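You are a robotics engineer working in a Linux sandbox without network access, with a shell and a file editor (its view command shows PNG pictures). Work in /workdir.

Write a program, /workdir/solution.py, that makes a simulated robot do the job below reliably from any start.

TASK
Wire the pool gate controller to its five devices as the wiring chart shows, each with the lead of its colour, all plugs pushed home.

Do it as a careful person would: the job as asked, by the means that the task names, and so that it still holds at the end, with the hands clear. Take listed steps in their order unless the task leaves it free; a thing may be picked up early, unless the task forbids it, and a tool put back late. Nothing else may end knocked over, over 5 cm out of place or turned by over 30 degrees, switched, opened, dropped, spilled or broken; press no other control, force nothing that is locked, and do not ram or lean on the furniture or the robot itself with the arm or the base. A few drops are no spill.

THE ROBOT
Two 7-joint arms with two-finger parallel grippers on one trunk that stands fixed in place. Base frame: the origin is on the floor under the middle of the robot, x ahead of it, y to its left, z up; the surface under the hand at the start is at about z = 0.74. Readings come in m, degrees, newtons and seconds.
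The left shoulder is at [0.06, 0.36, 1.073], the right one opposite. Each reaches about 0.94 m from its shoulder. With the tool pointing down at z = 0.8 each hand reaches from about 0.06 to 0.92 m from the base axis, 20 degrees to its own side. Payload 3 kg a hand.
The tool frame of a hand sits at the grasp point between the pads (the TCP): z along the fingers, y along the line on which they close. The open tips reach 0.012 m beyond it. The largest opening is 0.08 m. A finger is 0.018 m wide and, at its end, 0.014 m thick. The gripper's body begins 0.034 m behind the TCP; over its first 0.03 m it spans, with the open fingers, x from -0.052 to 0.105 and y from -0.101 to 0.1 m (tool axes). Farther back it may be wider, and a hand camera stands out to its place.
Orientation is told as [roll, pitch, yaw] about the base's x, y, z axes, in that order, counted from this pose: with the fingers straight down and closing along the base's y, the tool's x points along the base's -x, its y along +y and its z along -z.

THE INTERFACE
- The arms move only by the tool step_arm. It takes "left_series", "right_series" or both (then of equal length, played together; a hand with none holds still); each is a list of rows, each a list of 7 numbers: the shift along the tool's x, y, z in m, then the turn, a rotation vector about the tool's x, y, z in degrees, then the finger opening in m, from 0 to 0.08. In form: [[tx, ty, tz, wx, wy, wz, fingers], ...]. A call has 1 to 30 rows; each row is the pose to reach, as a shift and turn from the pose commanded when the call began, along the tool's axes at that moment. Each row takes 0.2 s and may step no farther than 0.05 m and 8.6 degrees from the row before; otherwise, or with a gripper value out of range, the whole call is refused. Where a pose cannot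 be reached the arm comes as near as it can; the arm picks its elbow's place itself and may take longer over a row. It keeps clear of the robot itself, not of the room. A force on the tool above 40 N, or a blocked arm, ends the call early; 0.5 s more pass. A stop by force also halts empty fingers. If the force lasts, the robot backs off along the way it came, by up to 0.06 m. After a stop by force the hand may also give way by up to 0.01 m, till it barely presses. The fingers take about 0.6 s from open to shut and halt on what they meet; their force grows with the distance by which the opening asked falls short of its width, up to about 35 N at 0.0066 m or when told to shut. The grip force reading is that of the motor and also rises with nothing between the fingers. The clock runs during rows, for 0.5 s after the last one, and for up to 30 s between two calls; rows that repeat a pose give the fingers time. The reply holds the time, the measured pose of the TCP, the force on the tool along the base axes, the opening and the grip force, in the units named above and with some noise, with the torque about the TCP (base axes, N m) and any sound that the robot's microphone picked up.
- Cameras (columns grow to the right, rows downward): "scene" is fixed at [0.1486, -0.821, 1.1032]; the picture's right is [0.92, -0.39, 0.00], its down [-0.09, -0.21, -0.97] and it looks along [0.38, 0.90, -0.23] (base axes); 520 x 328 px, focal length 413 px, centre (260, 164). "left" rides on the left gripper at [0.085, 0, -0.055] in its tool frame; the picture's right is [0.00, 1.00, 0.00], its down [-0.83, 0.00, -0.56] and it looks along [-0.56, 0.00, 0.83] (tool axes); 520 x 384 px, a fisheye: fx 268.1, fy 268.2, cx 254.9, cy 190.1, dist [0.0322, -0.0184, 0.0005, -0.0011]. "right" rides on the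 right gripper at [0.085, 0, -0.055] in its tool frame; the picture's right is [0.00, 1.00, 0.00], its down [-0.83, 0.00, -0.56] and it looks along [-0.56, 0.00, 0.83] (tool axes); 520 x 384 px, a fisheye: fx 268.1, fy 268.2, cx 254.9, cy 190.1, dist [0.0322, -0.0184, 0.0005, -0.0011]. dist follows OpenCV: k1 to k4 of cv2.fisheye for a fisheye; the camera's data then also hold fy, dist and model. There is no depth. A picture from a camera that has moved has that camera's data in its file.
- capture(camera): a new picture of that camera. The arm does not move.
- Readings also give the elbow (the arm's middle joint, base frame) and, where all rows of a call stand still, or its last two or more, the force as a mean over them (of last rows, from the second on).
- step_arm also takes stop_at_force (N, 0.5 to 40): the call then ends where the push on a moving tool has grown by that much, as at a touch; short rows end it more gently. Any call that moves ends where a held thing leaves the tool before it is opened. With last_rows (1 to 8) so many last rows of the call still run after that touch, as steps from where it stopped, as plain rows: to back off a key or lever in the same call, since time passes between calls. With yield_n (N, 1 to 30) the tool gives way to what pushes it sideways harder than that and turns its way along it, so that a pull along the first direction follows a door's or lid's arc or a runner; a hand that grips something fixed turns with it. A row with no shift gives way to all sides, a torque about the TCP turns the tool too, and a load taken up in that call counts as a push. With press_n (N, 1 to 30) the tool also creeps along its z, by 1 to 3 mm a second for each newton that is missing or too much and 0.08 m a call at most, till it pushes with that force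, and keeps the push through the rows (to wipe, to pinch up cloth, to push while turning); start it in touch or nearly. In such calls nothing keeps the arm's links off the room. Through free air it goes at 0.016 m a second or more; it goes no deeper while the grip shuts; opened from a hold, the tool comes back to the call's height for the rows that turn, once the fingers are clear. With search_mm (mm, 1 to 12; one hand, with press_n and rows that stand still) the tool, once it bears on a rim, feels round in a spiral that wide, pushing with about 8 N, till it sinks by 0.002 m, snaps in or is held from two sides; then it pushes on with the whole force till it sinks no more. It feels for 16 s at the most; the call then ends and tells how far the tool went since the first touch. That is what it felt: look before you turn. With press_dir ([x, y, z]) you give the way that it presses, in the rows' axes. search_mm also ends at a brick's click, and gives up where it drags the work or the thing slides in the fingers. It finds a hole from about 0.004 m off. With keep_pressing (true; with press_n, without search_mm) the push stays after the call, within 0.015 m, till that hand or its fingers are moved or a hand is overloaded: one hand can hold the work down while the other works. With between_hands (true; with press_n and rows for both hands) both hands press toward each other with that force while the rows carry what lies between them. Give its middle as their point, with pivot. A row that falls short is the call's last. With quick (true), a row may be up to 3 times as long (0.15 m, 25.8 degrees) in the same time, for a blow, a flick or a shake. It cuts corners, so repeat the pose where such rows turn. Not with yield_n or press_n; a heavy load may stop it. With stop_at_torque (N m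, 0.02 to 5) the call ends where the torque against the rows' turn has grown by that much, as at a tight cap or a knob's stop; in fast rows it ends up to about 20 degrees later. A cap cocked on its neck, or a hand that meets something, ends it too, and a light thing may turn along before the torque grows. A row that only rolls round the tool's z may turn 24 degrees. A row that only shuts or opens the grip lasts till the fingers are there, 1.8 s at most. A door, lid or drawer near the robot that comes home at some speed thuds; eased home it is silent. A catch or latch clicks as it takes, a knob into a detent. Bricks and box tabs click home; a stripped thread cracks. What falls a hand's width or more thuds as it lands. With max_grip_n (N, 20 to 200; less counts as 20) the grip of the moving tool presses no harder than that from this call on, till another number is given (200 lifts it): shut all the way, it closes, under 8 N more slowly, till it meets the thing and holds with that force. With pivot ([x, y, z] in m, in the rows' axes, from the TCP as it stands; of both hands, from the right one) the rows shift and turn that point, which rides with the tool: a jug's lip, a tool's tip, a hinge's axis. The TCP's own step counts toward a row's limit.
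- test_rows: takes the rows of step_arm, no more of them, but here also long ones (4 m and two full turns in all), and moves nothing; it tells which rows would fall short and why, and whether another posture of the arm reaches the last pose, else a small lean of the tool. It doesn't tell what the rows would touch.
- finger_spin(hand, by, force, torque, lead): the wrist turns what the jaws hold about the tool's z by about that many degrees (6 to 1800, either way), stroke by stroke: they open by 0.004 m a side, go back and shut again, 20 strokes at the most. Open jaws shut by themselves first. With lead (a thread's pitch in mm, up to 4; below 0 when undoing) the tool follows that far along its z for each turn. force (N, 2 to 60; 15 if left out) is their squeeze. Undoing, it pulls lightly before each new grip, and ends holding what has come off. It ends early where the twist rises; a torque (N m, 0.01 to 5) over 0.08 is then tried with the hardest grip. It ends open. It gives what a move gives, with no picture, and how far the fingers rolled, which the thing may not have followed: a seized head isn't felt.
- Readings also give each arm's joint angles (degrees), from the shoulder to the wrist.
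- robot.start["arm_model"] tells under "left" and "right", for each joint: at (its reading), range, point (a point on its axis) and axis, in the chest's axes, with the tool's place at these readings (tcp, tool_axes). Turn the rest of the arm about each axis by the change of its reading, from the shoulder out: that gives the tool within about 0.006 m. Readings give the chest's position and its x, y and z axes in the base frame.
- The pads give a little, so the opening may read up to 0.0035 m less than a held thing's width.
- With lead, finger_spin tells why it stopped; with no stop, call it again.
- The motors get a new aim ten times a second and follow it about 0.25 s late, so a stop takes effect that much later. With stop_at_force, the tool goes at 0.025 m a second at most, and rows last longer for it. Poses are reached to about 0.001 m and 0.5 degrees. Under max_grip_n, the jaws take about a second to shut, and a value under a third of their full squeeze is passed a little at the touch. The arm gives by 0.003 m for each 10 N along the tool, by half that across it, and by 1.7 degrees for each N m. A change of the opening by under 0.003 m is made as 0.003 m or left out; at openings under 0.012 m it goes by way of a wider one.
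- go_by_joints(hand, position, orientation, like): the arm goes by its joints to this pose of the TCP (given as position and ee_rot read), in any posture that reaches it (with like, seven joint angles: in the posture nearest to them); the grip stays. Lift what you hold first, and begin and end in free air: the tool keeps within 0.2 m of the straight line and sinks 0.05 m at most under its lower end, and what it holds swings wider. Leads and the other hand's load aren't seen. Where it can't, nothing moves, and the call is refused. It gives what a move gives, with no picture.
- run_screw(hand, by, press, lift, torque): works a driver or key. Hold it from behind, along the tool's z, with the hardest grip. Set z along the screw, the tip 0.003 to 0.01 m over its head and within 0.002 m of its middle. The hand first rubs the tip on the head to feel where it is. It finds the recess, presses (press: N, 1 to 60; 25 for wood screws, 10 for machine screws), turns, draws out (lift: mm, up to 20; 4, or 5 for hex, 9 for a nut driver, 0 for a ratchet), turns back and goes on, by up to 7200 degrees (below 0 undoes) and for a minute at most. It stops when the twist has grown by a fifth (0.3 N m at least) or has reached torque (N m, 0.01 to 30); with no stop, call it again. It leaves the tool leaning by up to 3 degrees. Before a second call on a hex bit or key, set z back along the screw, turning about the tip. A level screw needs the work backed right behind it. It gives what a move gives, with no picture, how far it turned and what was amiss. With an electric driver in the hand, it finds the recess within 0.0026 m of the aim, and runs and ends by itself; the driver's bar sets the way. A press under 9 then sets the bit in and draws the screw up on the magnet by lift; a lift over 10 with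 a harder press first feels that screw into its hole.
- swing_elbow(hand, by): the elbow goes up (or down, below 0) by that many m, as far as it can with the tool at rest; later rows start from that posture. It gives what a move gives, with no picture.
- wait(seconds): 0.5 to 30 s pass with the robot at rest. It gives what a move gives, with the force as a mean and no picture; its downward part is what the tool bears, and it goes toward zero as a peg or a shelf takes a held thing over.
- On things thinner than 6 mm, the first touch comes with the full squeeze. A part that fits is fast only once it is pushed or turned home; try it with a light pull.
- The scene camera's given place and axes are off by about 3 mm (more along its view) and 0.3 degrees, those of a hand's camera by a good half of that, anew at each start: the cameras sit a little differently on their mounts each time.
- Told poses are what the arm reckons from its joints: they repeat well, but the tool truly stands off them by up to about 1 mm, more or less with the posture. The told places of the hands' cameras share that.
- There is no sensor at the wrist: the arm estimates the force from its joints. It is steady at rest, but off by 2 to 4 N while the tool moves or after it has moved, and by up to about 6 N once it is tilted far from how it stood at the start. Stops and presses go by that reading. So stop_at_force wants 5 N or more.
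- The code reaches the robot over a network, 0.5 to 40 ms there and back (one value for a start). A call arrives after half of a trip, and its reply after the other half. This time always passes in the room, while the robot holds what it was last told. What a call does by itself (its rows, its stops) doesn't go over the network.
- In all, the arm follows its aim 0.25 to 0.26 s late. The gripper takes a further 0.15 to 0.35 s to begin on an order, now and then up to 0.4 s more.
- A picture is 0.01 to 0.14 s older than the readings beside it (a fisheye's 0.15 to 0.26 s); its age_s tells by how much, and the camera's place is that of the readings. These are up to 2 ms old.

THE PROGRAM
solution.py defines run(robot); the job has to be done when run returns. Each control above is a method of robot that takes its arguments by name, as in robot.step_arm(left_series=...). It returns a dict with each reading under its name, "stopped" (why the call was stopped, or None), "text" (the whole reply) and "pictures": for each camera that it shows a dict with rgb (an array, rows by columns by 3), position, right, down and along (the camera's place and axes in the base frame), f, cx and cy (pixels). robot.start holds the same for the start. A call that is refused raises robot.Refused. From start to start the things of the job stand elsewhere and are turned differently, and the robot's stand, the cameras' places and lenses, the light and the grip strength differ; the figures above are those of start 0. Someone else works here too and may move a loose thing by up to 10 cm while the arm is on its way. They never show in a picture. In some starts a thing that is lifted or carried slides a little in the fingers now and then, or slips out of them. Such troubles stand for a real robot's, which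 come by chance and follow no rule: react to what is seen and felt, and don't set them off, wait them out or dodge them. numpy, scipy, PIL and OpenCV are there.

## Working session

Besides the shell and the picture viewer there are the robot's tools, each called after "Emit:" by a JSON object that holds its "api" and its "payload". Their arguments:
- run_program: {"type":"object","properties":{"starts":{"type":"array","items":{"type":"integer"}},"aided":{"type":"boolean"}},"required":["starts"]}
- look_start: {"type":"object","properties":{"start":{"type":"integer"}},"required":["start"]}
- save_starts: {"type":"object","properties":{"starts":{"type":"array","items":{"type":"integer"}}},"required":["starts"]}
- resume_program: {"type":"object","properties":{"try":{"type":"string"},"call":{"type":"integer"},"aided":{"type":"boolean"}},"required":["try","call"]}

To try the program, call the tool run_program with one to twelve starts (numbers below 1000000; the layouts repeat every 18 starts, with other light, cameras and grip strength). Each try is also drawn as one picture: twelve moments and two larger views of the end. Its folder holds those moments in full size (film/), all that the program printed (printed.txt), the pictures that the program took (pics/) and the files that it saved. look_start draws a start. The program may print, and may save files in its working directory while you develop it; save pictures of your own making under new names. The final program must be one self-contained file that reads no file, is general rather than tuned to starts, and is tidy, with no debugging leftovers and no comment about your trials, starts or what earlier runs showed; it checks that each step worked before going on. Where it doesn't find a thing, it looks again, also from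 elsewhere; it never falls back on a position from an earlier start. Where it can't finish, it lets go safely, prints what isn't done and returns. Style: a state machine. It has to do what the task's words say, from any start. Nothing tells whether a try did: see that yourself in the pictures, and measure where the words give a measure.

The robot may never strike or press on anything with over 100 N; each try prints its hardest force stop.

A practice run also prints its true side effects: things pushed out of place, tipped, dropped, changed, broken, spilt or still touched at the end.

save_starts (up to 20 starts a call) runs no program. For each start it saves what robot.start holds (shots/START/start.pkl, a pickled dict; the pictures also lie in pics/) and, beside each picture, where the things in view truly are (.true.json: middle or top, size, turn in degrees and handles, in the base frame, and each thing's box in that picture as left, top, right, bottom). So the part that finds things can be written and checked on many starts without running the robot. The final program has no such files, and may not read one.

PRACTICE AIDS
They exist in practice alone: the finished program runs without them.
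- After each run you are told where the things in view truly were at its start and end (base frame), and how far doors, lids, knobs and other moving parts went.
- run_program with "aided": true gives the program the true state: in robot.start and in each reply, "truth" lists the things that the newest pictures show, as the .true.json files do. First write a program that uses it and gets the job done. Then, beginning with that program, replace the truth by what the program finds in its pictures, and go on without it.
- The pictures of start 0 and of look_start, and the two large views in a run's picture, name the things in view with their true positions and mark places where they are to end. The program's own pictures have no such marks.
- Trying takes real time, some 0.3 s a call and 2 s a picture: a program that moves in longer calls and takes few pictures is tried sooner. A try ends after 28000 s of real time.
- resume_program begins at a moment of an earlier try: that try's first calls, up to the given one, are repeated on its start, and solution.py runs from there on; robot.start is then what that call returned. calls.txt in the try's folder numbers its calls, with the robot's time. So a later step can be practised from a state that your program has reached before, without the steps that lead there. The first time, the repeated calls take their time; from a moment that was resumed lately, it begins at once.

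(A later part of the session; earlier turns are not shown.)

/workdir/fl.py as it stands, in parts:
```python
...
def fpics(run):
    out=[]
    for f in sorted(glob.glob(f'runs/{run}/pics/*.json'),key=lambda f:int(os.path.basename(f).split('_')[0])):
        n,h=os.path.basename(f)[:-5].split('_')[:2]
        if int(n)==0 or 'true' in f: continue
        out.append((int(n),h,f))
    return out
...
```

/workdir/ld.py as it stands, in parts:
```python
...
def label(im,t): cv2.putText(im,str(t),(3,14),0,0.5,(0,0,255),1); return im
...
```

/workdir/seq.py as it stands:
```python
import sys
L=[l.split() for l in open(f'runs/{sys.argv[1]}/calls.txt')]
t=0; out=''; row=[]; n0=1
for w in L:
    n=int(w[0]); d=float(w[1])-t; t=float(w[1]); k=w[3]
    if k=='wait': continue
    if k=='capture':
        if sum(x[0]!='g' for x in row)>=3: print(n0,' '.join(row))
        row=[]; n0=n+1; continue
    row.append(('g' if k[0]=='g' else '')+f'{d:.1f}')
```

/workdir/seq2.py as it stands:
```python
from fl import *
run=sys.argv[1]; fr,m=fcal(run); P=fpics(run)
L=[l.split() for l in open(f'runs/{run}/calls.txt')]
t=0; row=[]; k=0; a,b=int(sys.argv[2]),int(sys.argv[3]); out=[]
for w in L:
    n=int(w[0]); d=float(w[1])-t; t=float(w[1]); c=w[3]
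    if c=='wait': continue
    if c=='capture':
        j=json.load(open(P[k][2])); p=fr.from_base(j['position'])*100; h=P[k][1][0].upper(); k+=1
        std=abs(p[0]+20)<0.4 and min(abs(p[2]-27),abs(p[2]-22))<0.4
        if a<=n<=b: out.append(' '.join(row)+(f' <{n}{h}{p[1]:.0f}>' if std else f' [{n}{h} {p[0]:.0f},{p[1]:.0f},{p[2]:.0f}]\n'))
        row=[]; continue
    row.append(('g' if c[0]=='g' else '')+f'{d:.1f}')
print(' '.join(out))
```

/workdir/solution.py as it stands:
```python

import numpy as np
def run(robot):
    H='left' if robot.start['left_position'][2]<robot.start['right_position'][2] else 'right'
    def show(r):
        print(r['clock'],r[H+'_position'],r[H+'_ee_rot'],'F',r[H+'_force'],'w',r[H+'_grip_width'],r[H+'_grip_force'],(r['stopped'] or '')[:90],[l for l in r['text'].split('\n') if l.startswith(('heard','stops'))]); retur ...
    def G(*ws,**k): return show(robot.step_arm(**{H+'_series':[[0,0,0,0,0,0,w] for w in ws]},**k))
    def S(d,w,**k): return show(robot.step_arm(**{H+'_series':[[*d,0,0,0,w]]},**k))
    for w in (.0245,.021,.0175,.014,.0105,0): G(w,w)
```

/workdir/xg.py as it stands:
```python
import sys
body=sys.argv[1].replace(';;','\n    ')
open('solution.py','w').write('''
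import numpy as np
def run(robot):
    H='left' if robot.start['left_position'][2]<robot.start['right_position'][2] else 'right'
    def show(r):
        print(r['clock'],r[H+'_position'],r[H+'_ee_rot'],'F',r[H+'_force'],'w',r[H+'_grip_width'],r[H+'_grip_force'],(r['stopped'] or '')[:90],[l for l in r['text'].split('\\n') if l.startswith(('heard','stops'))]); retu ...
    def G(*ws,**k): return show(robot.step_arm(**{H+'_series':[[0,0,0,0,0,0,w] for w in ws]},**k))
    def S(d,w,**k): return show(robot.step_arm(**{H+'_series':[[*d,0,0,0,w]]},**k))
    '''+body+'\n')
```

```bash
cd /workdir; for s in 039_start96 039_start104 039_start108 039_start117 039_start95; do echo == $s; python seq.py $s | awk '$2>=2.5 && $2+0==$2 && ($4<1.15||$4>1.55||$3<1.55||$3>2.0)'; done; python xg.py "show(robot.start);;G(0,0,max_grip_n=20);;S([0.006,0,-0.008],0);;G(0,0,max_grip_n=200)"
```

```text
== 039_start96
97 3.5 1.7 1.1 1.9 2.1 3.7 1.9 1.4 1.1 g0.7
121 3.3 1.7 1.1 1.9 2.5 4.4 2.0 1.1 1.1 g1.5
187 3.5 1.7 1.1 2.0 2.5 3.3 2.3 1.4 1.1 g0.7
567 3.6 4.1 5.3 g2.1 1.3 1.5 1.5 1.3 1.4 g2.0 5.4 4.1 3.3
582 3.8 4.0 5.3 g2.1 0.9 1.5 1.3 1.3 1.4 g2.0 5.3 4.1 3.2
629 3.5 1.7 5.4 g2.1 0.9 1.5 1.3 1.3 1.3 g2.1 5.3 1.8 3.2
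644 3.6 4.1 5.3 g2.0 1.0 1.5 1.3 1.3 1.3 g2.1 5.3 4.1 3.2
682 3.2 1.8 1.1 2.3 3.4 0.7 4.2 0.7 3.3
693 3.5 1.8 5.3 g2.1 0.9 1.5 1.4 1.3 1.3 g2.1 5.3 1.7 3.7
708 4.1 4.1 5.4 g2.0 0.9 1.5 1.4 1.1 1.3 g2.0 5.4 4.1 3.7
778 3.6 1.7 1.1 1.4 0.9 g0.7
799 3.2 1.7 1.1 1.9 1.3 2.3 1.9 1.3 1.1 g0.8
== 039_start104
264 3.1 2.5 1.3 3.7 0.7 4.1 5.8 3.3
527 3.0 1.7 1.0 3.2 0.7 3.9 3.5 11.7 11.7 3.1
== 039_start108
319 3.1 1.7 1.6 3.4 0.8 3.7 5.4 3.3
400 3.2 1.7 5.7 1.9 g0.9 1.0 4.5 1.9 1.1 1.1 g1.3
651 3.7 1.7 5.4 g2.1 1.4 1.5 1.3 1.3 1.3 g2.2 5.3 1.8 3.3
673 3.9 1.7 5.5 g2.1 0.9 1.5 1.5 1.4 1.3 g2.1 5.3 1.8 3.3
820 3.7 10.6 5.4 g1.3 g2.2 2.0 1.6 1.3 1.1 1.3 g1.5 g1.4 5.3 10.6 3.3
837 3.6 10.8 5.5 g1.3 g1.5 0.9 1.5 1.5 1.3 1.5 g1.7 g1.3 5.4 10.7 3.4
== 039_start117
135 3.3 1.7 1.9 1.3 0.6 0.7 1.3 0.9 g0.8
320 3.1 1.7 0.9 1.1 0.9 g0.7
543 3.5 4.1 5.4 g1.9 1.3 1.5 1.3 1.3 3.1 1.3 1.5 1.3 g2.0 5.4 4.0 3.4
== 039_start95
47 3.1 1.8 1.1 2.0 1.6 4.5 1.7 1.2 1.1 g0.8
322 4.2 1.8 0.9 3.6 0.7 5.5 1.9 3.3
377 3.9 1.8 1.1 1.4 0.9 g0.8
```

Emit:
{"api": "resume_program", "payload": {"try": "036_start79", "call": 154}}

```text
start 79: the program ran to its end; ended at 258 s after 3 calls; force stops 0; side effects: pg yellow lead a is still touched; pg blue lead is still touched; picture: runs/045_start79/film.png
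truly, at the start (base frame, m): blue gate lead middle [0.599, 0.211, 0.743]; blue plug middle [0.639, 0.496, 0.747], turned -12.0 degrees; blue plug middle [0.559, -0.074, 0.747], turned 169.0 degrees; red gate lead middle [0.643, 0.105, 0.743]; red plug middle [0.636, 0.391, 0.747], turned 2.0 degrees; red plug middle [0.651, -0.18, 0.747], turned -178.0 degrees; green gate lead middle [0.497, 0.068, 0.743]; green plug middle [0.471, 0.355, 0.747], turned 5.0 degrees; green plug middle [0.524, -0.219, 0.747], turned -175.0 degrees; orange gate lead middle [0.575, 0.133, 0.743]; orange plug middle [0.584, 0.418, 0.747], turned -2.0 degrees; orange plug middle [0.566, -0.152, 0.747], turned 175.0 degrees; yellow gate lead middle [0.547, 0.269, 0.743]; yellow plug middle [0.579, 0.555, 0.747], turned -6.0 degrees; yellow plug middle [0.515, -0.016, 0.747], turned 174.0 degrees
truly, at the end (base frame, m): blue gate lead middle [0.545, 0.21, 0.748]; blue plug middle [0.508, 0.491, 0.747], turned 5.0 degrees; blue plug middle [0.56, -0.067, 0.747], turned 165.0 degrees; red gate lead middle [0.541, 0.1, 0.744]; red plug middle [0.57, 0.38, 0.747], turned -9.0 degrees; red plug middle [0.515, -0.175, 0.751], turned -170.0 degrees; green gate lead middle [0.491, 0.068, 0.743]; green plug middle [0.471, 0.355, 0.747], turned 5.0 degrees; green plug middle [0.517, -0.216, 0.747], turned -162.0 degrees; orange gate lead middle [0.574, 0.133, 0.743]; orange plug middle [0.583, 0.418, 0.747], turned -5.0 degrees; orange plug middle [0.527, -0.14, 0.747], turned 142.0 degrees; yellow gate lead middle [0.561, -0.011, 0.757]; yellow plug middle [0.537, 0.27, 0.758], turned -2.0 degrees; yellow plug middle [0.693, -0.225, 0.79], turned -90.0 degrees
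249.7 [0.5365, 0.2605, 0.7606] [0.0, 35.0, -91.1] F [-1.8, -1.5, 3.4] w 0.0279 0.0  []
255.4 [0.5366, 0.2603, 0.7608] [0.0, 35.0, -91.1] F [-1.9, -1.1, 1.7] w 0.0156 19.5  []
256.1 [0.5358, 0.2609, 0.7704] [0.0, 35.0, -91.1] F [-1.3, -1.6, 1.9] w 0.0156 19.5  []
257.6 [0.5358, 0.2609, 0.7705] [0.0, 35.0, -91.2] F [-1.4, -1.2, 2.5] w 0.0154 24.3  []
```

Emit:
{"api": "resume_program", "payload": {"try": "036_start90", "call": 227}}

```text
start 90: the program ran to its end; ended at 385 s after 3 calls; force stops 0; side effects: none; picture: runs/046_start90/film.png
truly, at the start (base frame, m): blue gate lead middle [0.571, 0.082, 0.743]; blue plug middle [0.593, 0.368, 0.747], turned -5.0 degrees; blue plug middle [0.548, -0.203, 0.748], turned 178.0 degrees; red gate lead middle [0.504, 0.004, 0.744]; red plug middle [0.542, 0.286, 0.747], turned -7.0 degrees; red plug middle [0.487, -0.28, 0.747], turned 170.0 degrees; green gate lead middle [0.377, 0.017, 0.743]; green plug middle [0.356, 0.304, 0.747], turned 4.0 degrees; green plug middle [0.399, -0.271, 0.747], turned -176.0 degrees; orange gate lead middle [0.53, 0.013, 0.743]; orange plug middle [0.455, 0.285, 0.747], turned 24.0 degrees; orange plug middle [0.567, -0.268, 0.747], turned -174.0 degrees; yellow gate lead middle [0.529, 0.202, 0.744]; yellow plug middle [0.464, 0.479, 0.747], turned 16.0 degrees; yellow plug middle [0.587, -0.074, 0.747], turned 178.0 degrees
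truly, at the end (base frame, m): blue gate lead middle [0.41, 0.22, 0.746]; blue plug middle [0.49, 0.318, 0.749], turned -140.0 degrees; blue plug middle [0.509, -0.018, 0.747], turned -161.0 degrees; red gate lead middle [0.471, 0.084, 0.744]; red plug middle [0.467, 0.369, 0.747], turned 6.0 degrees; red plug middle [0.486, -0.2, 0.747], turned -170.0 degrees; green gate lead middle [0.376, 0.017, 0.743]; green plug middle [0.356, 0.304, 0.747], turned 4.0 degrees; green plug middle [0.399, -0.271, 0.747], turned -176.0 degrees; orange gate lead middle [0.495, -0.022, 0.757]; orange plug middle [0.452, 0.257, 0.747], turned 13.0 degrees; orange plug middle [0.591, -0.245, 0.79], turned -90.0 degrees; yellow gate lead middle [0.47, 0.198, 0.744]; yellow plug middle [0.465, 0.475, 0.747], turned 17.0 degrees; yellow plug middle [0.393, -0.075, 0.749], turned 165.0 degrees
376.9 [0.4584, 0.2468, 0.7612] [-0.3, 35.2, -81.1] F [1.5, 0.1, 1.0] w 0.0281 0.0  []
382.7 [0.4583, 0.2468, 0.7612] [-0.3, 35.2, -81.1] F [1.5, 0.1, 0.8] w 0.0155 19.8  []
383.4 [0.4582, 0.247, 0.7714] [-0.3, 35.2, -81.1] F [0.3, 0.0, 0.8] w 0.0155 18.9  []
384.8 [0.4582, 0.2469, 0.7712] [-0.3, 35.2, -81.1] F [0.2, -0.1, -0.1] w 0.0 17.6  []
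```

Emit:
{"api": "resume_program", "payload": {"try": "034_start81", "call": 255}}

```text
start 81: the program ran to its end; ended at 419 s after 3 calls; force stops 0; side effects: pg orange lead b is still touched; pg red lead is still touched; picture: runs/047_start81/film.png
truly, at the start (base frame, m): blue gate lead middle [0.609, 0.024, 0.744]; blue plug middle [0.586, 0.31, 0.747], turned -5.0 degrees; blue plug middle [0.639, -0.262, 0.747], turned -175.0 degrees; red gate lead middle [0.68, -0.074, 0.743]; red plug middle [0.646, 0.209, 0.748], turned 18.0 degrees; red plug middle [0.684, -0.36, 0.747], turned 179.0 degrees; green gate lead middle [0.529, -0.025, 0.743]; green plug middle [0.531, 0.263, 0.747], turned 0.0 degrees; green plug middle [0.527, -0.313, 0.747], turned 180.0 degrees; orange gate lead middle [0.688, 0.213, 0.743]; orange plug middle [0.735, 0.495, 0.747], turned -10.0 degrees; orange plug middle [0.668, -0.07, 0.747], turned -177.0 degrees; yellow gate lead middle [0.596, 0.11, 0.743]; yellow plug middle [0.616, 0.397, 0.747], turned -3.0 degrees; yellow plug middle [0.574, -0.176, 0.747], turned 176.0 degrees
truly, at the end (base frame, m): blue gate lead middle [0.636, 0.04, 0.754]; blue plug middle [0.742, 0.265, 0.79], turned -90.0 degrees; blue plug middle [0.639, -0.243, 0.747], turned -173.0 degrees; red gate lead middle [0.61, -0.038, 0.748]; red plug middle [0.562, 0.238, 0.747], turned 16.0 degrees; red plug middle [0.592, -0.316, 0.747], turned 166.0 degrees; green gate lead middle [0.562, -0.015, 0.751]; green plug middle [0.531, 0.251, 0.747], turned -4.0 degrees; green plug middle [0.743, -0.16, 0.79], turned -90.0 degrees; orange gate lead middle [0.641, 0.27, 0.744]; orange plug middle [0.65, 0.552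, 0.747], turned 8.0 degrees; orange plug middle [0.62, -0.012, 0.754], turned -175.0 degrees; yellow gate lead middle [0.625, -0.103, 0.752]; yellow plug middle [0.596, 0.181, 0.747], turned 0.0 degrees; yellow plug middle [0.743, -0.324, 0.79], turned -90.0 degrees
410.0 [0.619, 0.0026, 0.7612] [0.2, 35.0, 96.1] F [2.4, -2.2, 0.2] w 0.0281 0.1  []
415.7 [0.6192, 0.0025, 0.7612] [0.1, 35.0, 96.1] F [1.5, -2.4, 0.4] w 0.016 16.3  []
417.0 [0.6194, 0.002, 0.7712] [0.1, 35.0, 96.1] F [0.5, -3.3, -0.2] w 0.0158 21.4  []
418.5 [0.6192, 0.002, 0.7709] [0.1, 35.0, 96.1] F [0.5, -3.0, 0.3] w 0.0137 44.1  []
```

```bash
cd /workdir; python - <<'E'
import glob,re,numpy as np
for f in sorted(glob.glob('runs/03[3-6]*/log.txt')):
    L=[l for l in open(f) if re.match(r'\d+ t=',l)]; last={}
    for l in L:
        w=l.split(); h=w[3]; A=re.findall(r'\[([^\]]*)\]',l); p=np.array(eval(A[0])); q=np.array(eval(A[3])); r=eval(A[1])
        if w[2]=='go_b' and h in last and min(last[h][0][2],p[2])<0.80:
            p0,q0,r0,l0=last[h]
            print(f[5:-8],w[0],h[0],(p0*1000).round().astype(int).tolist(),((p-p0)*1000).round().astype(int).tolist(),'dq',(q-q0).tolist(),'q',q0.tolist(),re.search(r' w ([\d.]+)',l).group(1),l0[l0.rfind("[")-1:][:110].strip())
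        last[h]=p,q,r,l
E
```

```text
033_start63 736 l [603, -62, 763] [-1, 0, 1] dq [-1, 0, 1, 0, -1, 1, -1] q [-2, 64, 51, 100, -107, 58, -66] 0.0139 ['stops so far: 1, the hardest at 40 N'] 6.2s
```

```bash
cd /workdir; cat > fm.py <<'E'
# fm.py RUN call,call,... [crop r0,r1,c0,c1] [scale] [per row]
from fl import *
run=sys.argv[1]; P=fpics(run)
L=[l.split() for l in open(f'runs/{run}/calls.txt')]
M=dict(zip([int(w[0]) for w in L if w[3]=='capture'],P))
r0,r1,c0,c1=map(int,sys.argv[3].split(',')) if len(sys.argv)>3 else (0,384,0,520)
sc=float(sys.argv[4]) if len(sys.argv)>4 else 1; n=int(sys.argv[5]) if len(sys.argv)>5 else 3
im=[label(cv2.resize(cv2.imread(M[int(c)][2][:-5]+'.png')[r0:r1,c0:c1],None,fx=sc,fy=sc,interpolation=cv2.INTER_CUBIC),c) for c in sys.argv[2].split(',')]
im+=[im[0]*0]*(-len(im)%n)
cv2.imwrite('v/a.png',np.vstack([np.hstack(im[i:i+n]) for i in range(0,len(im),n)]))
E
python seq2.py 039_start96 545 830; python seq2.py 039_start108 630 870
```

```text
0.6924384678127982 27
2.3 g3.7 g4.3 <548L0> g1.7 g1.2 <552L35> g3.4 4.5 [556R -21,-23,18]
 3.2 1.7 1.3 3.5 0.7 4.7 1.7 3.3 [566R -2,-9,16]
 3.6 4.1 5.3 g2.1 1.3 1.5 1.5 1.3 1.4 g2.0 5.4 4.1 3.3 [581R -2,-9,16]
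 3.8 4.0 5.3 g2.1 0.9 1.5 1.3 1.3 1.4 g2.0 5.3 4.1 3.2 [596R -2,-9,16]
 1.8 1.9 0.9 3.5 1.9 1.3 1.1 g0.7 <606L35> 1.6 g2.4 <610R0> g1.7 g1.5 <614R-35> g4.0 4.5 [618R -18,-13,18]
 3.2 1.7 1.3 3.5 0.7 3.2 0.7 3.2 [628R -2,-9,16]
 3.5 1.7 5.4 g2.1 0.9 1.5 1.3 1.3 1.3 g2.1 5.3 1.8 3.2 [643R -2,-9,15]
 3.6 4.1 5.3 g2.0 1.0 1.5 1.3 1.3 1.3 g2.1 5.3 4.1 3.2 [658R -2,-9,15]
 1.7 2.0 g0.9 0.7 3.6 2.0 1.3 1.1 g0.8 <669L35> 1.5 g2.4 <673R0> g1.7 g1.6 <677R-35> g3.9 4.5 [681R -15,-12,18]
 3.2 1.8 1.1 2.3 3.4 0.7 4.2 0.7 3.3 [692R -2,-9,16]
 3.5 1.8 5.3 g2.1 0.9 1.5 1.4 1.3 1.3 g2.1 5.3 1.7 3.7 [707R -1,-9,15]
 4.1 4.1 5.4 g2.0 0.9 1.5 1.4 1.1 1.3 g2.0 5.4 4.1 3.7 [722R -1,-9,14]
 2.1 1.9 0.9 3.5 1.9 1.3 1.2 g0.7 <732L35> 1.5 g2.4 <736R0> g1.7 g1.6 <740R-35> g2.8 g1.5 4.7 [745R -20,-13,16]
 3.1 1.7 1.3 1.9 0.9 2.9 2.0 1.3 1.1 g0.7 <757L35> 2.7 g2.2 <761R0> g1.9 g1.6 <765R-35> g3.8 g2.7 4.5 [770L -9,10,18]
 3.4 g2.7 g2.4 g2.8 4.4 [777R -14,-5,18]
 3.6 1.7 1.1 1.4 0.9 g0.7 <785L35> 1.8 g3.3 <789R0> g1.8 g1.6 <793R-35> g4.0 g2.6 4.7 [798L -14,14,18]
 3.2 1.7 1.1 1.9 1.3 2.3 1.9 1.3 1.1 g0.8 <810R-35> 1.5 g2.6 g1.7 g2.4 <816L0> g1.7 g1.2 <820L35> g4.6 g3.1 4.7 [825L -15,3,18]

0.7243713658250819 28
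2.0 g2.8 g1.6 g1.3 <632R0> g1.8 g1.7 <636R-35> g3.4 4.6 [640R -20,-23,18]
 3.0 1.7 1.3 3.7 0.7 4.5 1.9 3.3 [650R -2,-9,15]
 3.7 1.7 5.4 g2.1 1.4 1.5 1.3 1.3 1.3 g2.2 5.3 1.8 3.3 [665R -2,-9,15]
 2.0 2.3 16.8 1.5 0.8 [672R -4,-9,16]
 3.9 1.7 5.5 g2.1 0.9 1.5 1.5 1.4 1.3 g2.1 5.3 1.8 3.3 [687R -4,-9,16]
 1.8 2.1 0.9 3.8 2.2 1.1 1.1 g0.7 <697L35> 1.7 g2.3 <701R0> g1.8 g1.7 <705R-35> g3.7 4.6 [709R -20,-36,18]
 3.2 1.7 1.3 3.7 0.7 5.4 1.9 3.5 [719R -2,-21,15]
 1.9 2.4 1.9 1.7 1.7 1.5 1.2 [728R -4,-21,19]
 g0.7 <731L35> 2.0 g2.6 g2.2 <736R0> g1.8 g1.7 <740R-35> g4.3 4.7 [744R -8,-28,18]
 3.2 g4.1 4.7 [749R -9,-25,18]
 3.3 1.7 1.3 1.9 2.7 4.0 1.9 1.3 1.1 g0.7 <761L35> 2.9 g4.1 g3.7 <766R0> g1.8 g1.7 <770R-35> g3.2 4.6 [774L -25,24,18]
 3.4 1.7 1.3 3.7 0.7 6.6 1.6 3.3 [784L -2,9,15]
 1.9 2.3 1.9 1.7 2.0 1.5 1.2 [793L -4,9,19]
 g0.7 <796R-35> 2.0 g2.4 g2.1 <801L0> g1.8 g1.4 <805L35> g3.1 4.7 [809R -21,-31,18]
 3.0 1.8 1.3 3.6 0.7 4.9 1.3 3.3 [819R -2,-37,15]
 3.7 10.6 5.4 g1.3 g2.2 2.0 1.6 1.3 1.1 1.3 g1.5 g1.4 5.3 10.6 3.3 [836R -1,-37,16]
 3.6 10.8 5.5 g1.3 g1.5 0.9 1.5 1.5 1.3 1.5 g1.7 g1.3 5.4 10.7 3.4 [853R -2,-38,15]
 2.0 1.9 0.8 2.9 1.9 1.2 1.1 g0.7 <863L35> 1.6 g3.7 <867R0>
```

```bash
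cd /workdir; python fm.py 039_start96 566,581,596,628,643,658,692,707,722 170,320,190,320 2 9 && cp v/a.png v/b.png; python fm.py 039_start108 650,665,672,687,819,836,853,819,819 170,320,190,320 2 9; python -c "
import cv2,numpy as np
a=np.vstack([cv2.imread('v/b.png'),cv2.imread('v/a.png')]); cv2.imwrite('v/a.png',cv2.resize(a,None,fx=.75,fy=.75,interpolation=cv2.INTER_AREA))"
```

```text
(no output)
```

View /workdir/v/a.png

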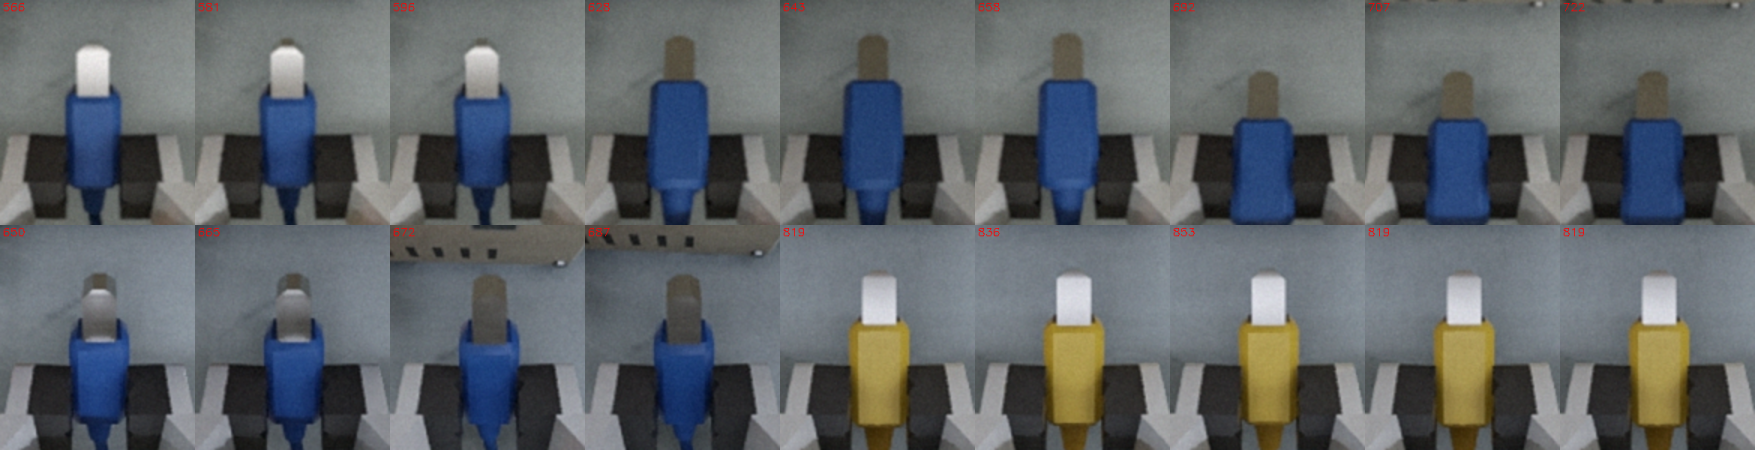

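```bash
cd /workdir; grep -l turn_over runs/03[3-6]*/story.txt | while read f; do echo $f $(grep -n turn_over $f | cut -d: -f2 | tr '\n' ';'); done; sed -n '/def meeting/,/# -- ending/p' src_034/f_job.py | head -30
```

```text
runs/033_start52/story.txt 388 aim [-0.5 -0.1 0.5] turn_over;
runs/033_start63/story.txt 1437 aim [-0.5 0.9 5.3] turn_over;1452 aim [-1.6 -0.1 1.1] turn_over;1467 aim [-0.3 -0.2 -0.1] turn_over;1498 aim [ 1.7 0.7 -1.1] turn_over;
runs/034_start58/story.txt 417 aim [ 2.9 -0.5 -1.1] turn_over;
runs/034_start60/story.txt 799 aim [0.8 0.6 0.2] turn_over;
runs/034_start62/story.txt 1071 aim [ 1.7 -1.1 -0.5] turn_over;
runs/034_start68/story.txt 201 aim [ 0.6 0.1 -0.2] turn_over;
runs/034_start81/story.txt 977 aim [ 0.9 -0.4 1.4] turn_over;
runs/035_start54/story.txt 634 aim [ -1.3 -0.4 1.3 -15.3] turn_over;639 ! turn_over no way to the plug's tip;762 aim [ -1.9 -0.4 1.3 -15.5] turn_over;767 ! turn_over no way to the plug's tip;902 aim [-0.6 -0.3 -3.6 -7.3] turn_over;907 ! turn_over no way to the plug's tip;1144 aim [ -1.2 -0.1 0.2 -13.7] turn_over;1149 ! turn_over no way to the plug's tip;
runs/035_start60/story.txt 513 aim [-1.2 0.6 -0.4 3.7] turn_over;692 aim [ 0.5 -0.2 0.1 -2.9] turn_over;707 aim [ 0.9 -0.1 0.2 7.4] turn_over;
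runs/036_start73/story.txt 666 aim [ -1.9 -0.8 1.3 -14.1] turn_over;
runs/036_start76/story.txt 397 aim [ -1.1 -0.1 1.5 -16.9] turn_over;
runs/036_start78/story.txt 457 aim [ -2.4 0.7 -2.9 -12.7] turn_over;474 aim [ -0.1 0.2 -1.7 -11.9] turn_over;491 aim [ 0.2 -0.5 5.8 -15.2] turn_over;
runs/036_start79/story.txt 162 aim [ 2. -1.5 1.3 3.9] turn_over;
    def meeting(self):
        """Poses in which this hand can offer the held tip and the other take it, with the other's joint angles."""
        arm, helper = self.arm, self.other()
        tip = self.held.points([BODY_HALF[0] + tip_length(self.held.colour) + 0.001, 0.0, 0.0])
        for y, yaw in itertools.product(sorted(np.arange(-0.24, 0.25, 0.06), key=lambda y: abs(y - arm.place[1] / 3)),
                                        (-60 * arm.side, -45 * arm.side)):
            offer = np.array([-0.19, y, MEETING_HEIGHT]), camera_ahead(WORK_LEAN, yaw)
            take = offer[0] + offer[1] @ tip, camera_ahead(89, yaw + 180)
            if (self.scene.slack_to(self.held, offer[0] - 0.04 * heading(yaw), 0.04) > 0
                    and arm.reaches(*offer, [carrying(y)])):
                ready = take[0] + 0.1 * heading(yaw), take[1]
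                joints = helper.posture(*ready, [take, (take[0], take[1] @ turn("z", 90 * helper.side))])
                if joints is not None:
                    return offer, ready, take, joints
        return None

    def turn_over(self):
        """A flat tip stands on edge: the other hand takes it and gives it a quarter turn between the open jaws."""
        arm, helper, meeting = self.arm, self.other(), self.meeting()
        self.turns += 1
        if meeting is None or self.turns > 2:
            return self.withdraw
        offer, ready, take, joints = meeting
        self.make_room(offer)
        way = [carrying(arm.place[1]), carrying(offer[0][1])]
        require(self.tow(*way, offer), "the plug did not come along")
        require(helper.swing(*ready, joints) and helper.glide(opening=0.034, hold=2)
                and helper.glide(take, stride=0.015), "no way to the plug's tip")
        if 0.005 < helper.grip(0.0) < 0.011:
            arm.grip(0.036)
```

```bash
cd /workdir; p(){ echo "== $1"; python - "$@" <<'E'
import sys,re
for l in open(f'runs/{sys.argv[1]}/log.txt'):
    w=l.split()
    if w and w[0].isdigit() and int(sys.argv[2])<=int(w[0])<=int(sys.argv[3]) and w[1].startswith('t='):
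        A=re.findall(r'\[([^\]]*)\]',l); print(w[0],w[2],w[3][0],A[0],'|',A[1],'|F',A[2],re.search(r' w ([\d.]+)',l).group(1),'STOP'*('stopped' in l))
E
}; p 036_start78 460 468; p 036_start78 477 486;  p 036_start73 669 680; p 036_start79 166 176; p 034_start68 204 214; grep -A3 "turn_over" runs/036_start7[3689]/story.txt | cut -c1-120
```

```text
== 036_start78
460 step l 0.4641, 0.2104, 0.9308 | 0.2, 35.0, 110.1 |F 1.2, -1.6, -0.5 0.0143 
461 go_b r 0.5155, -0.0437, 0.9298 | 38.7, 38.6, -9.1 |F 1.5, 1.4, -0.2 0.0602 
462 go_b r 0.5005, 0.1135, 0.9178 | -0.7, 88.9, -70.5 |F 1.0, 3.8, -1.8 0.0602 
463 step r 0.5004, 0.1134, 0.9178 | 0.5, 88.9, -69.3 |F 1.0, 3.5, -1.5 0.0343 
464 step r 0.4777, 0.1789, 0.9186 | 0.3, 89.0, -69.5 |F 0.3, 3.8, -2.2 0.0343 
465 step r 0.4765, 0.1793, 0.9183 | -0.7, 89.0, -70.5 |F 0.2, 4.5, -2.0 0.014 
466 step r 0.4765, 0.1793, 0.9183 | -0.7, 89.0, -70.5 |F -0.4, 4.3, -2.2 0.0339 
467 step r 0.5008, 0.1129, 0.9181 | -0.5, 88.9, -70.4 |F -0.6, 3.0, -2.3 0.0339 
468 go_b r 0.5143, -0.044, 0.9295 | 39.9, 40.2, -7.2 |F -0.4, 1.8, -0.8 0.0339 
== 036_start78
477 step l 0.465, 0.2098, 0.9292 | 0.1, 35.3, 110.2 |F 1.3, -0.5, -1.5 0.0143 
478 go_b r 0.5153, -0.0439, 0.9286 | 39.0, 38.4, -9.4 |F 0.2, 2.3, 0.7 0.0339 
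479 go_b r 0.5008, 0.1135, 0.9163 | -16.9, 89.1, -86.7 |F 0.9, 2.8, -1.7 0.0339 
480 step r 0.501, 0.1131, 0.916 | -6.8, 89.1, -76.7 |F 0.8, 3.1, -0.8 0.0339 
481 step r 0.4776, 0.179, 0.9165 | -5.6, 89.1, -75.5 |F -0.3, 4.9, -0.9 0.0339 
482 step r 0.4774, 0.1791, 0.9165 | -4.0, 89.1, -73.9 |F -0.4, 5.1, -1.2 0.014 
483 step r 0.4775, 0.1791, 0.9165 | -3.9, 89.1, -73.8 |F 0.1, 5.0, -1.1 0.0339 
484 step r 0.5004, 0.1136, 0.9166 | -4.0, 89.1, -73.9 |F 0.3, 4.5, -1.6 0.0339 
485 go_b r 0.5152, -0.0437, 0.9285 | 39.9, 40.5, -7.2 |F 2.1, 4.4, 0.1 0.0339 
486 go_b r 0.5294, -0.2006, 0.9414 | 0.1, 10.1, 0.1 |F 2.4, 2.4, 0.2 0.0339 
== 036_start73
669 step r 0.5635, -0.001, 0.9312 | -0.3, 35.1, -109.9 |F 2.5, -0.3, -0.2 0.0143 
670 go_b l 0.5994, 0.0971, 0.9224 | -2.0, 89.1, 67.9 |F 1.5, 3.3, -2.8 0.0602 
671 step l 0.5994, 0.0971, 0.9224 | -2.0, 89.1, 67.9 |F 1.5, 3.3, -2.7 0.0342 
672 step l 0.5749, 0.0311, 0.9219 | -1.4, 89.1, 68.4 |F 2.0, 4.4, -3.7 0.0342 
673 step l 0.5752, 0.0316, 0.922 | -0.2, 89.1, 69.7 |F 2.5, 5.5, -3.5 0.0072 
674 step r 0.5634, -0.0012, 0.931 | -0.2, 35.1, -109.9 |F 2.0, 0.1, 1.5 0.0363 
675 step l 0.5754, 0.0313, 0.9222 | -89.0, 0.1, -20.0 |F 1.3, 2.8, -3.8 0.0072 
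676 step r 0.5633, -0.0012, 0.931 | -0.2, 35.1, -109.9 |F 1.0, 0.6, 1.4 0.0143 
677 step l 0.5755, 0.0314, 0.9223 | -88.9, 0.2, -20.0 |F 1.4, 3.0, -3.5 0.0341 
678 step l 0.5994, 0.0976, 0.9223 | -88.9, 0.2, -20.0 |F 1.3, 2.5, -3.6 0.0341 
679 go_b l 0.6273, 0.3499, 0.9411 | -0.1, 10.0, 0.0 |F 1.4, 1.5, -0.8 0.0341 
680 step r 0.6379, -0.0001, 0.8358 | -0.2, 35.1, -179.6 |F 1.0, -0.5, 0.8 0.0142 
== 036_start79
166 step l 0.5144, 0.0306, 0.9293 | -0.3, 35.3, 109.9 |F -2.3, -0.6, -1.4 0.0141 
167 go_b r 0.5536, -0.0709, 0.9143 | -8.0, 89.2, -78.2 |F 0.1, -1.4, 0.8 0.0602 
168 step r 0.5536, -0.0711, 0.9138 | -5.5, 89.1, -75.7 |F -0.4, -2.0, 0.6 0.0344 
169 step r 0.5303, -0.0055, 0.9134 | -6.2, 89.2, -76.4 |F -0.9, -1.5, 0.0 0.0344 
170 step r 0.5292, -0.0054, 0.9134 | 4.1, 89.2, -65.8 |F -2.6, -2.1, 0.7 0.011 
171 step r 0.5298, -0.0046, 0.9135 | 3.8, 89.2, -66.2 |F -0.7, -0.9, 0.3 0.034 
172 step r 0.5536, -0.0701, 0.9137 | 4.6, 89.2, -65.3 |F -0.7, -1.5, 1.2 0.034 
173 go_b r 0.5779, -0.1985, 0.9413 | -0.1, 9.9, -0.1 |F 0.1, -0.7, -1.7 0.034 
174 go_b r 0.5778, -0.2489, 0.9413 | 0.0, 9.9, -0.1 |F 0.9, 0.1, 0.6 0.034 
175 step l 0.5901, 0.0309, 0.8345 | 0.2, 35.3, -180.0 |F -2.4, -1.3, -0.9 0.0141 
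176 step l 0.5892, 0.1475, 0.8345 | 0.2, 35.3, 180.0 |F -1.8, -0.7, -1.0 0.0141 
== 034_start68
204 step l 0.4168, 0.0596, 0.919 | -0.1, 34.8, 120.1 |F -2.0, -0.1, -0.3 0.0141 
205 go_b r 0.4839, -0.057, 0.9104 | -10.2, 89.2, -70.4 |F 0.0, 2.5, 1.4 0.0595 
206 step r 0.4838, -0.0571, 0.9105 | -8.4, 89.2, -68.7 |F 0.2, 2.3, 1.4 0.0335 
207 step r 0.4349, 0.0287, 0.9113 | -7.5, 89.2, -67.8 |F 0.0, 2.4, 0.0 0.0335 
208 step r 0.4338, 0.0294, 0.9111 | -5.7, 89.2, -65.9 |F 0.3, 2.4, 1.2 0.0071 
209 step l 0.4167, 0.0591, 0.9191 | -0.2, 34.8, 120.2 |F -0.6, -1.8, 2.1 0.0363 
210 step r 0.4348, 0.0291, 0.9105 | 88.9, -0.3, 29.9 |F 0.2, 2.1, 1.5 0.0071 
211 step l 0.4173, 0.0597, 0.919 | -0.3, 34.8, 120.3 |F 2.0, 1.3, -0.1 0.0143 
212 step r 0.4347, 0.0298, 0.9106 | 89.0, -0.2, 30.0 |F 0.6, 2.8, 0.2 0.0342 
213 step r 0.4841, -0.0577, 0.9109 | 88.9, -0.2, 30.0 |F 0.2, 4.7, -0.1 0.0342 
214 go_b r 0.4786, -0.3498, 0.9412 | 0.1, 10.1, -0.2 |F 2.2, 2.6, -1.0 0.0342 
runs/036_start73/story.txt:666   aim [ -1.9  -0.8   1.3 -14.1] turn_over
runs/036_start73/story.txt-684   aim [-0.6 -0.8 -0.5  0.4] push
runs/036_start73/story.txt-686   push [-4.2 -0.3  0.3]  
runs/036_start73/story.txt-688   ease 2 S release
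--
runs/036_start76/story.txt:397   aim [ -1.1  -0.1   1.5 -16.9] turn_over
runs/036_start76/story.txt-415   aim [-0.2 -0.4  0.9  0.4] push
runs/036_start76/story.txt-418   push [-4.1 -1.2  0.9] search 
runs/036_start76/story.txt-420   ease 2 S release
--
runs/036_start78/story.txt:457   aim [ -2.4   0.7  -2.9 -12.7] turn_over
runs/036_start78/story.txt:474   aim [ -0.1   0.2  -1.7 -11.9] turn_over
runs/036_start78/story.txt:491   aim [  0.2  -0.5   5.8 -15.2] turn_over
runs/036_start78/story.txt-495   laid [-214.  192.] 100
runs/036_start78/story.txt-509 #13 plug in l blue->card reader at[-215, 220] y42 reach8 hy42 l35 g2 o28 c0.0 
runs/036_start78/story.txt-516   took , 219] y42 reach8 hy42 l35 g2 o28 c0.0 w 0.0143
--
runs/036_start79/story.txt:162   aim [ 2.  -1.5  1.3  3.9] turn_over
runs/036_start79/story.txt-179   aim [-0.4 -2.2  1.3 -1.5] push
runs/036_start79/story.txt-181   push [-7.4 -0.6 -0.4]  
runs/036_start79/story.txt-184   ease 3 S release
```

```bash
cd /workdir && cat src/[a-f]_*.py > solution.py && wc -l src/*.py && cat ed.py && cat mk.sh && cat rs2.py
```

```text
  242 src/a_base.py
  161 src/b_panel.py
  150 src/c_arm.py
  329 src/d_sight.py
  306 src/e_plan.py
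  577 src/f_job.py
 1765 total
def sub(f,a,b,n=1):
    s=open(f).read(); assert s.count(a)>=1,(f,a); open(f,'w').write(s.replace(a,b,n))
def between(f,a,b,new):
    s=open(f).read(); i=s.index(a); j=s.index(b,i) if b else len(s); open(f,'w').write(s[:i]+new+s[j:])
A,B,C,D,E,J=['src/'+n+'.py' for n in ('a_base','b_panel','c_arm','d_sight','e_plan','f_job')]
cat src/[a-f]_*.py dev.py "$@" > solution.py
# rs2.py RUN 'loose socket names, comma separated' ['python lines']
from fl import *
run=sys.argv[1]; fr,m=fcal(run); loose=sys.argv[2].split(',')
cal={h:[m[h].tolist(),[*map(float,fr.origin),float(fr.yaw)]] for h in HANDS}
seated={n:True for n in SOCKETS if n not in loose}
s=f'''
def run(robot):
    global SPY,STORY
    SPY=Spy(robot); STORY=open('story.txt','w'); j=DevJob(SPY); SPY.arms=j.arms; cal={cal!r}
    for h,a in j.arms.items(): a.settle(np.array(cal[h][0]),Frame(*cal[h][1]))
    for name in SOCKETS: j.servers[name]=[arm for arm in j.arms.values() if all(arm.reaches(working_place(seated_plug(name, out)), WORK_FACING) for out in (-0.01, 0.06))]
    j.seated={seated!r}; j.locate=j.survey
    {(sys.argv[3] if len(sys.argv)>3 else 'pass').replace(chr(10),chr(10)+'    ')}
    j.run(); print('actions',j.actions,'calls',SPY.n,'clock',SPY.last['clock'])
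'''
open('xr.py','w').write(s); os.system('sh mk.sh dev2.py xr.py')
```

```bash
cd /workdir && cat src/c_arm.py
```

```text
class Trouble(Exception):
    """A move did not go as planned."""


class Arm:
    """Moves one hand and keeps track of the pose last commanded."""

    def __init__(self, robot, hand):
        self.robot, self.hand, self.side = robot, hand, SIDE[hand]
        self.reply, self.frame, self.heard = robot.start, Frame(), set()
        self.opening = min(0.08, self.read("grip_width"))
        self.place, self.facing = self.measured()
        self.settle(np.zeros(6), self.frame)

    def settle(self, mount, frame):
        """Work in `frame` from now on, with this correction for the camera's mount."""
        self.place = frame.from_base(self.frame.to_base(self.place))
        self.facing = frame.axes.T @ self.frame.axes @ self.facing
        self.mount, self.frame, self.chain = mount, frame, Chain(self.robot.start, self.hand, frame)
        self._reachable = {}

    def read(self, name):
        return self.reply[f"{self.hand}_{name}"]

    def measured(self):
        return (self.frame.from_base(self.read("position")),
                self.frame.axes.T @ turn("xyz", self.read("ee_rot")) @ TOOL_DOWN)

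    def force(self):
        return self.read("force") @ self.frame.axes

    def posture(self, place, facing, onward=()):
        """Working joint angles for a pose, from which the arm can go on through more poses; else None."""
        for wrist in (0.0, 90.0, -90.0):
            joints = self.chain.solve(place, facing, ELBOW_OUT + np.eye(7)[6] * wrist, WORK_LOW, WORK_HIGH, ELBOW_OUT)
            if self.follow(onward, joints) is not None:
                return joints
        return None

    def follow(self, poses, joints):
        """Joint angles after gliding from `joints` through some poses, or None if a joint runs out."""
        for place, facing in poses:
            joints = None if joints is None else self.chain.solve(place, facing, joints, WORK_LOW, WORK_HIGH)
        return joints

    def reaches(self, place, facing, onward=()):
        key = len(onward), *np.round(np.r_[place / 0.02, facing[:, 1:].ravel() / 0.12]).astype(int)
        if key not in self._reachable:
            self._reachable[key] = self.posture(place, facing, onward) is not None
        return self._reachable[key]

    def swing(self, place, facing, joints=None, splits=3):
        """Go to a pose in free air by the joints, keeping near the straight line."""
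        joints = self.posture(place, facing) if joints is None else joints
        if joints is None:
            return self.glide((place, facing))
        now, line = np.array(self.read("joint angles")), place - self.place
        way = np.array([self.chain.forward(q)[0] for q in np.linspace(now, joints, 9)]) - self.place
        share = np.clip(way @ line / max(line @ line, 1e-9), 0, 1)
        if splits and np.linalg.norm(way - share[:, None] * line, axis=1).max() > 0.03:
            middle, (low, high) = self.place + line / 2, self.chain.limits.T
            between = self.chain.forward((now + joints) / 2)[1]
            halfway = self.chain.solve(middle, between, (now + joints) / 2, low + 4, high - 4)
            if halfway is not None:
                return (self.swing(middle, between, halfway, splits - 1)
                        and self.swing(place, facing, joints, splits - 1))
        angles = Rotation.from_matrix(self.frame.axes @ facing @ TOOL_DOWN).as_euler("xyz", degrees=True)
        try:
            self.reply = self._call("go_by_joints", hand=self.hand, position=self.frame.to_base(place).tolist(),
                                    orientation=angles.tolist(), like=joints.tolist())
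        except self.robot.Refused:
            return self.glide((place, facing))
        return self._arrived(place, facing)

    def glide(self, *poses, stride=0.04, twist=7.0, opening=None, hold=0, **options):
        """Go straight through (place, orientation) poses; tell whether the last was reached."""
        self.opening = self.opening if opening is None else opening
        path = [(self.place, self.facing)]
        for place, facing in poses:
            begin, first = path[-1]
            shift, spin = place - begin, turn_between(first, facing)
            count = int(np.ceil(max(np.linalg.norm(shift) / stride, np.linalg.norm(spin) / twist, 1)))
            path += [(begin + shift * k / count, turn_by(spin * k / count) @ first) for k in range(1, count + 1)]
        path = path[1:] + path[-1:] * hold
        for part in (path[k:k + 30] for k in range(0, len(path), 30)):
            rows = [np.r_[(place - self.place) @ self.facing, turn_between(self.facing, facing) @ self.facing,
                          self.opening].tolist() for place, facing in part]
            self.reply = self._call("step_arm", **{f"{self.hand}_series": rows}, **options)
            if not self._arrived(*part[-1], pressed="press_n" in options):
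                return False
        return True

    def tow(self, poses, force):
        """Go slowly through poses with a lead in the jaws; give way where it twice holds the hand back."""
        for pose in poses:
            begin, stop = self.place, None
            while not self.glide(pose, stride=0.025, stop_at_force=force):
                if not self.reply["stopped"] and self.swing(*pose):
                    break
                if "force" not in (self.reply["stopped"] or ""):
                    return False
                if stop and (np.linalg.norm(self.place - stop[0])
                             + np.linalg.norm(turn_between(self.facing, stop[1])) / 1000) < 0.015:
                    way = begin - self.place
                    self.shift(way * min(1.0, 0.05 / max(np.linalg.norm(way), 1e-9)), stride=0.02)
                    return False
                stop = self.place, self.facing
        return True

    def shift(self, by, **options):
        return self.glide((self.place + by, self.facing), **options)

    def grip(self, opening):
        self.glide(opening=opening, hold=2)
        return self.read("grip_width")

    def press(self, direction, force, *poses, hold=6, **options):
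        self.glide(*poses, hold=hold, press_n=force, press_dir=(direction @ self.facing).tolist(), **options)

    def look(self):
        self.reply = self._call("wait", seconds=0.5)
        self.place, self.facing = self.measured()
        picture = self._call("capture", camera=self.hand)["pictures"][self.hand]
        return View(picture, self.hand, self.read("grip_width"), self.mount, self.frame)

    def _call(self, control, **arguments):
        reply = getattr(self.robot, control)(**arguments)
        for line in reply.get("text", "").splitlines():
            if line.startswith("heard"):
                self.heard |= {sound for sound in ("snap", "pop") if sound in line}
        return reply

    def _arrived(self, place, facing, pressed=False):
        at, now = self.measured()
        there = (not self.reply["stopped"] and np.linalg.norm(at - place) < 0.004
                 and np.linalg.norm(turn_between(now, facing)) < 3)
        self.place, self.facing = (place, facing) if there and not pressed else (at, now)
        return there


def camera_at(eye, facing):
    """Tool pose that puts the camera at `eye`."""
    return eye - facing @ LENS_AT, facing


def outlook(y, height=0.27):
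    """Tool pose from which the camera sees the table from its edge to the panel."""
    return camera_at(np.array([-0.2, y, height]), camera_behind(-10, 0))
```

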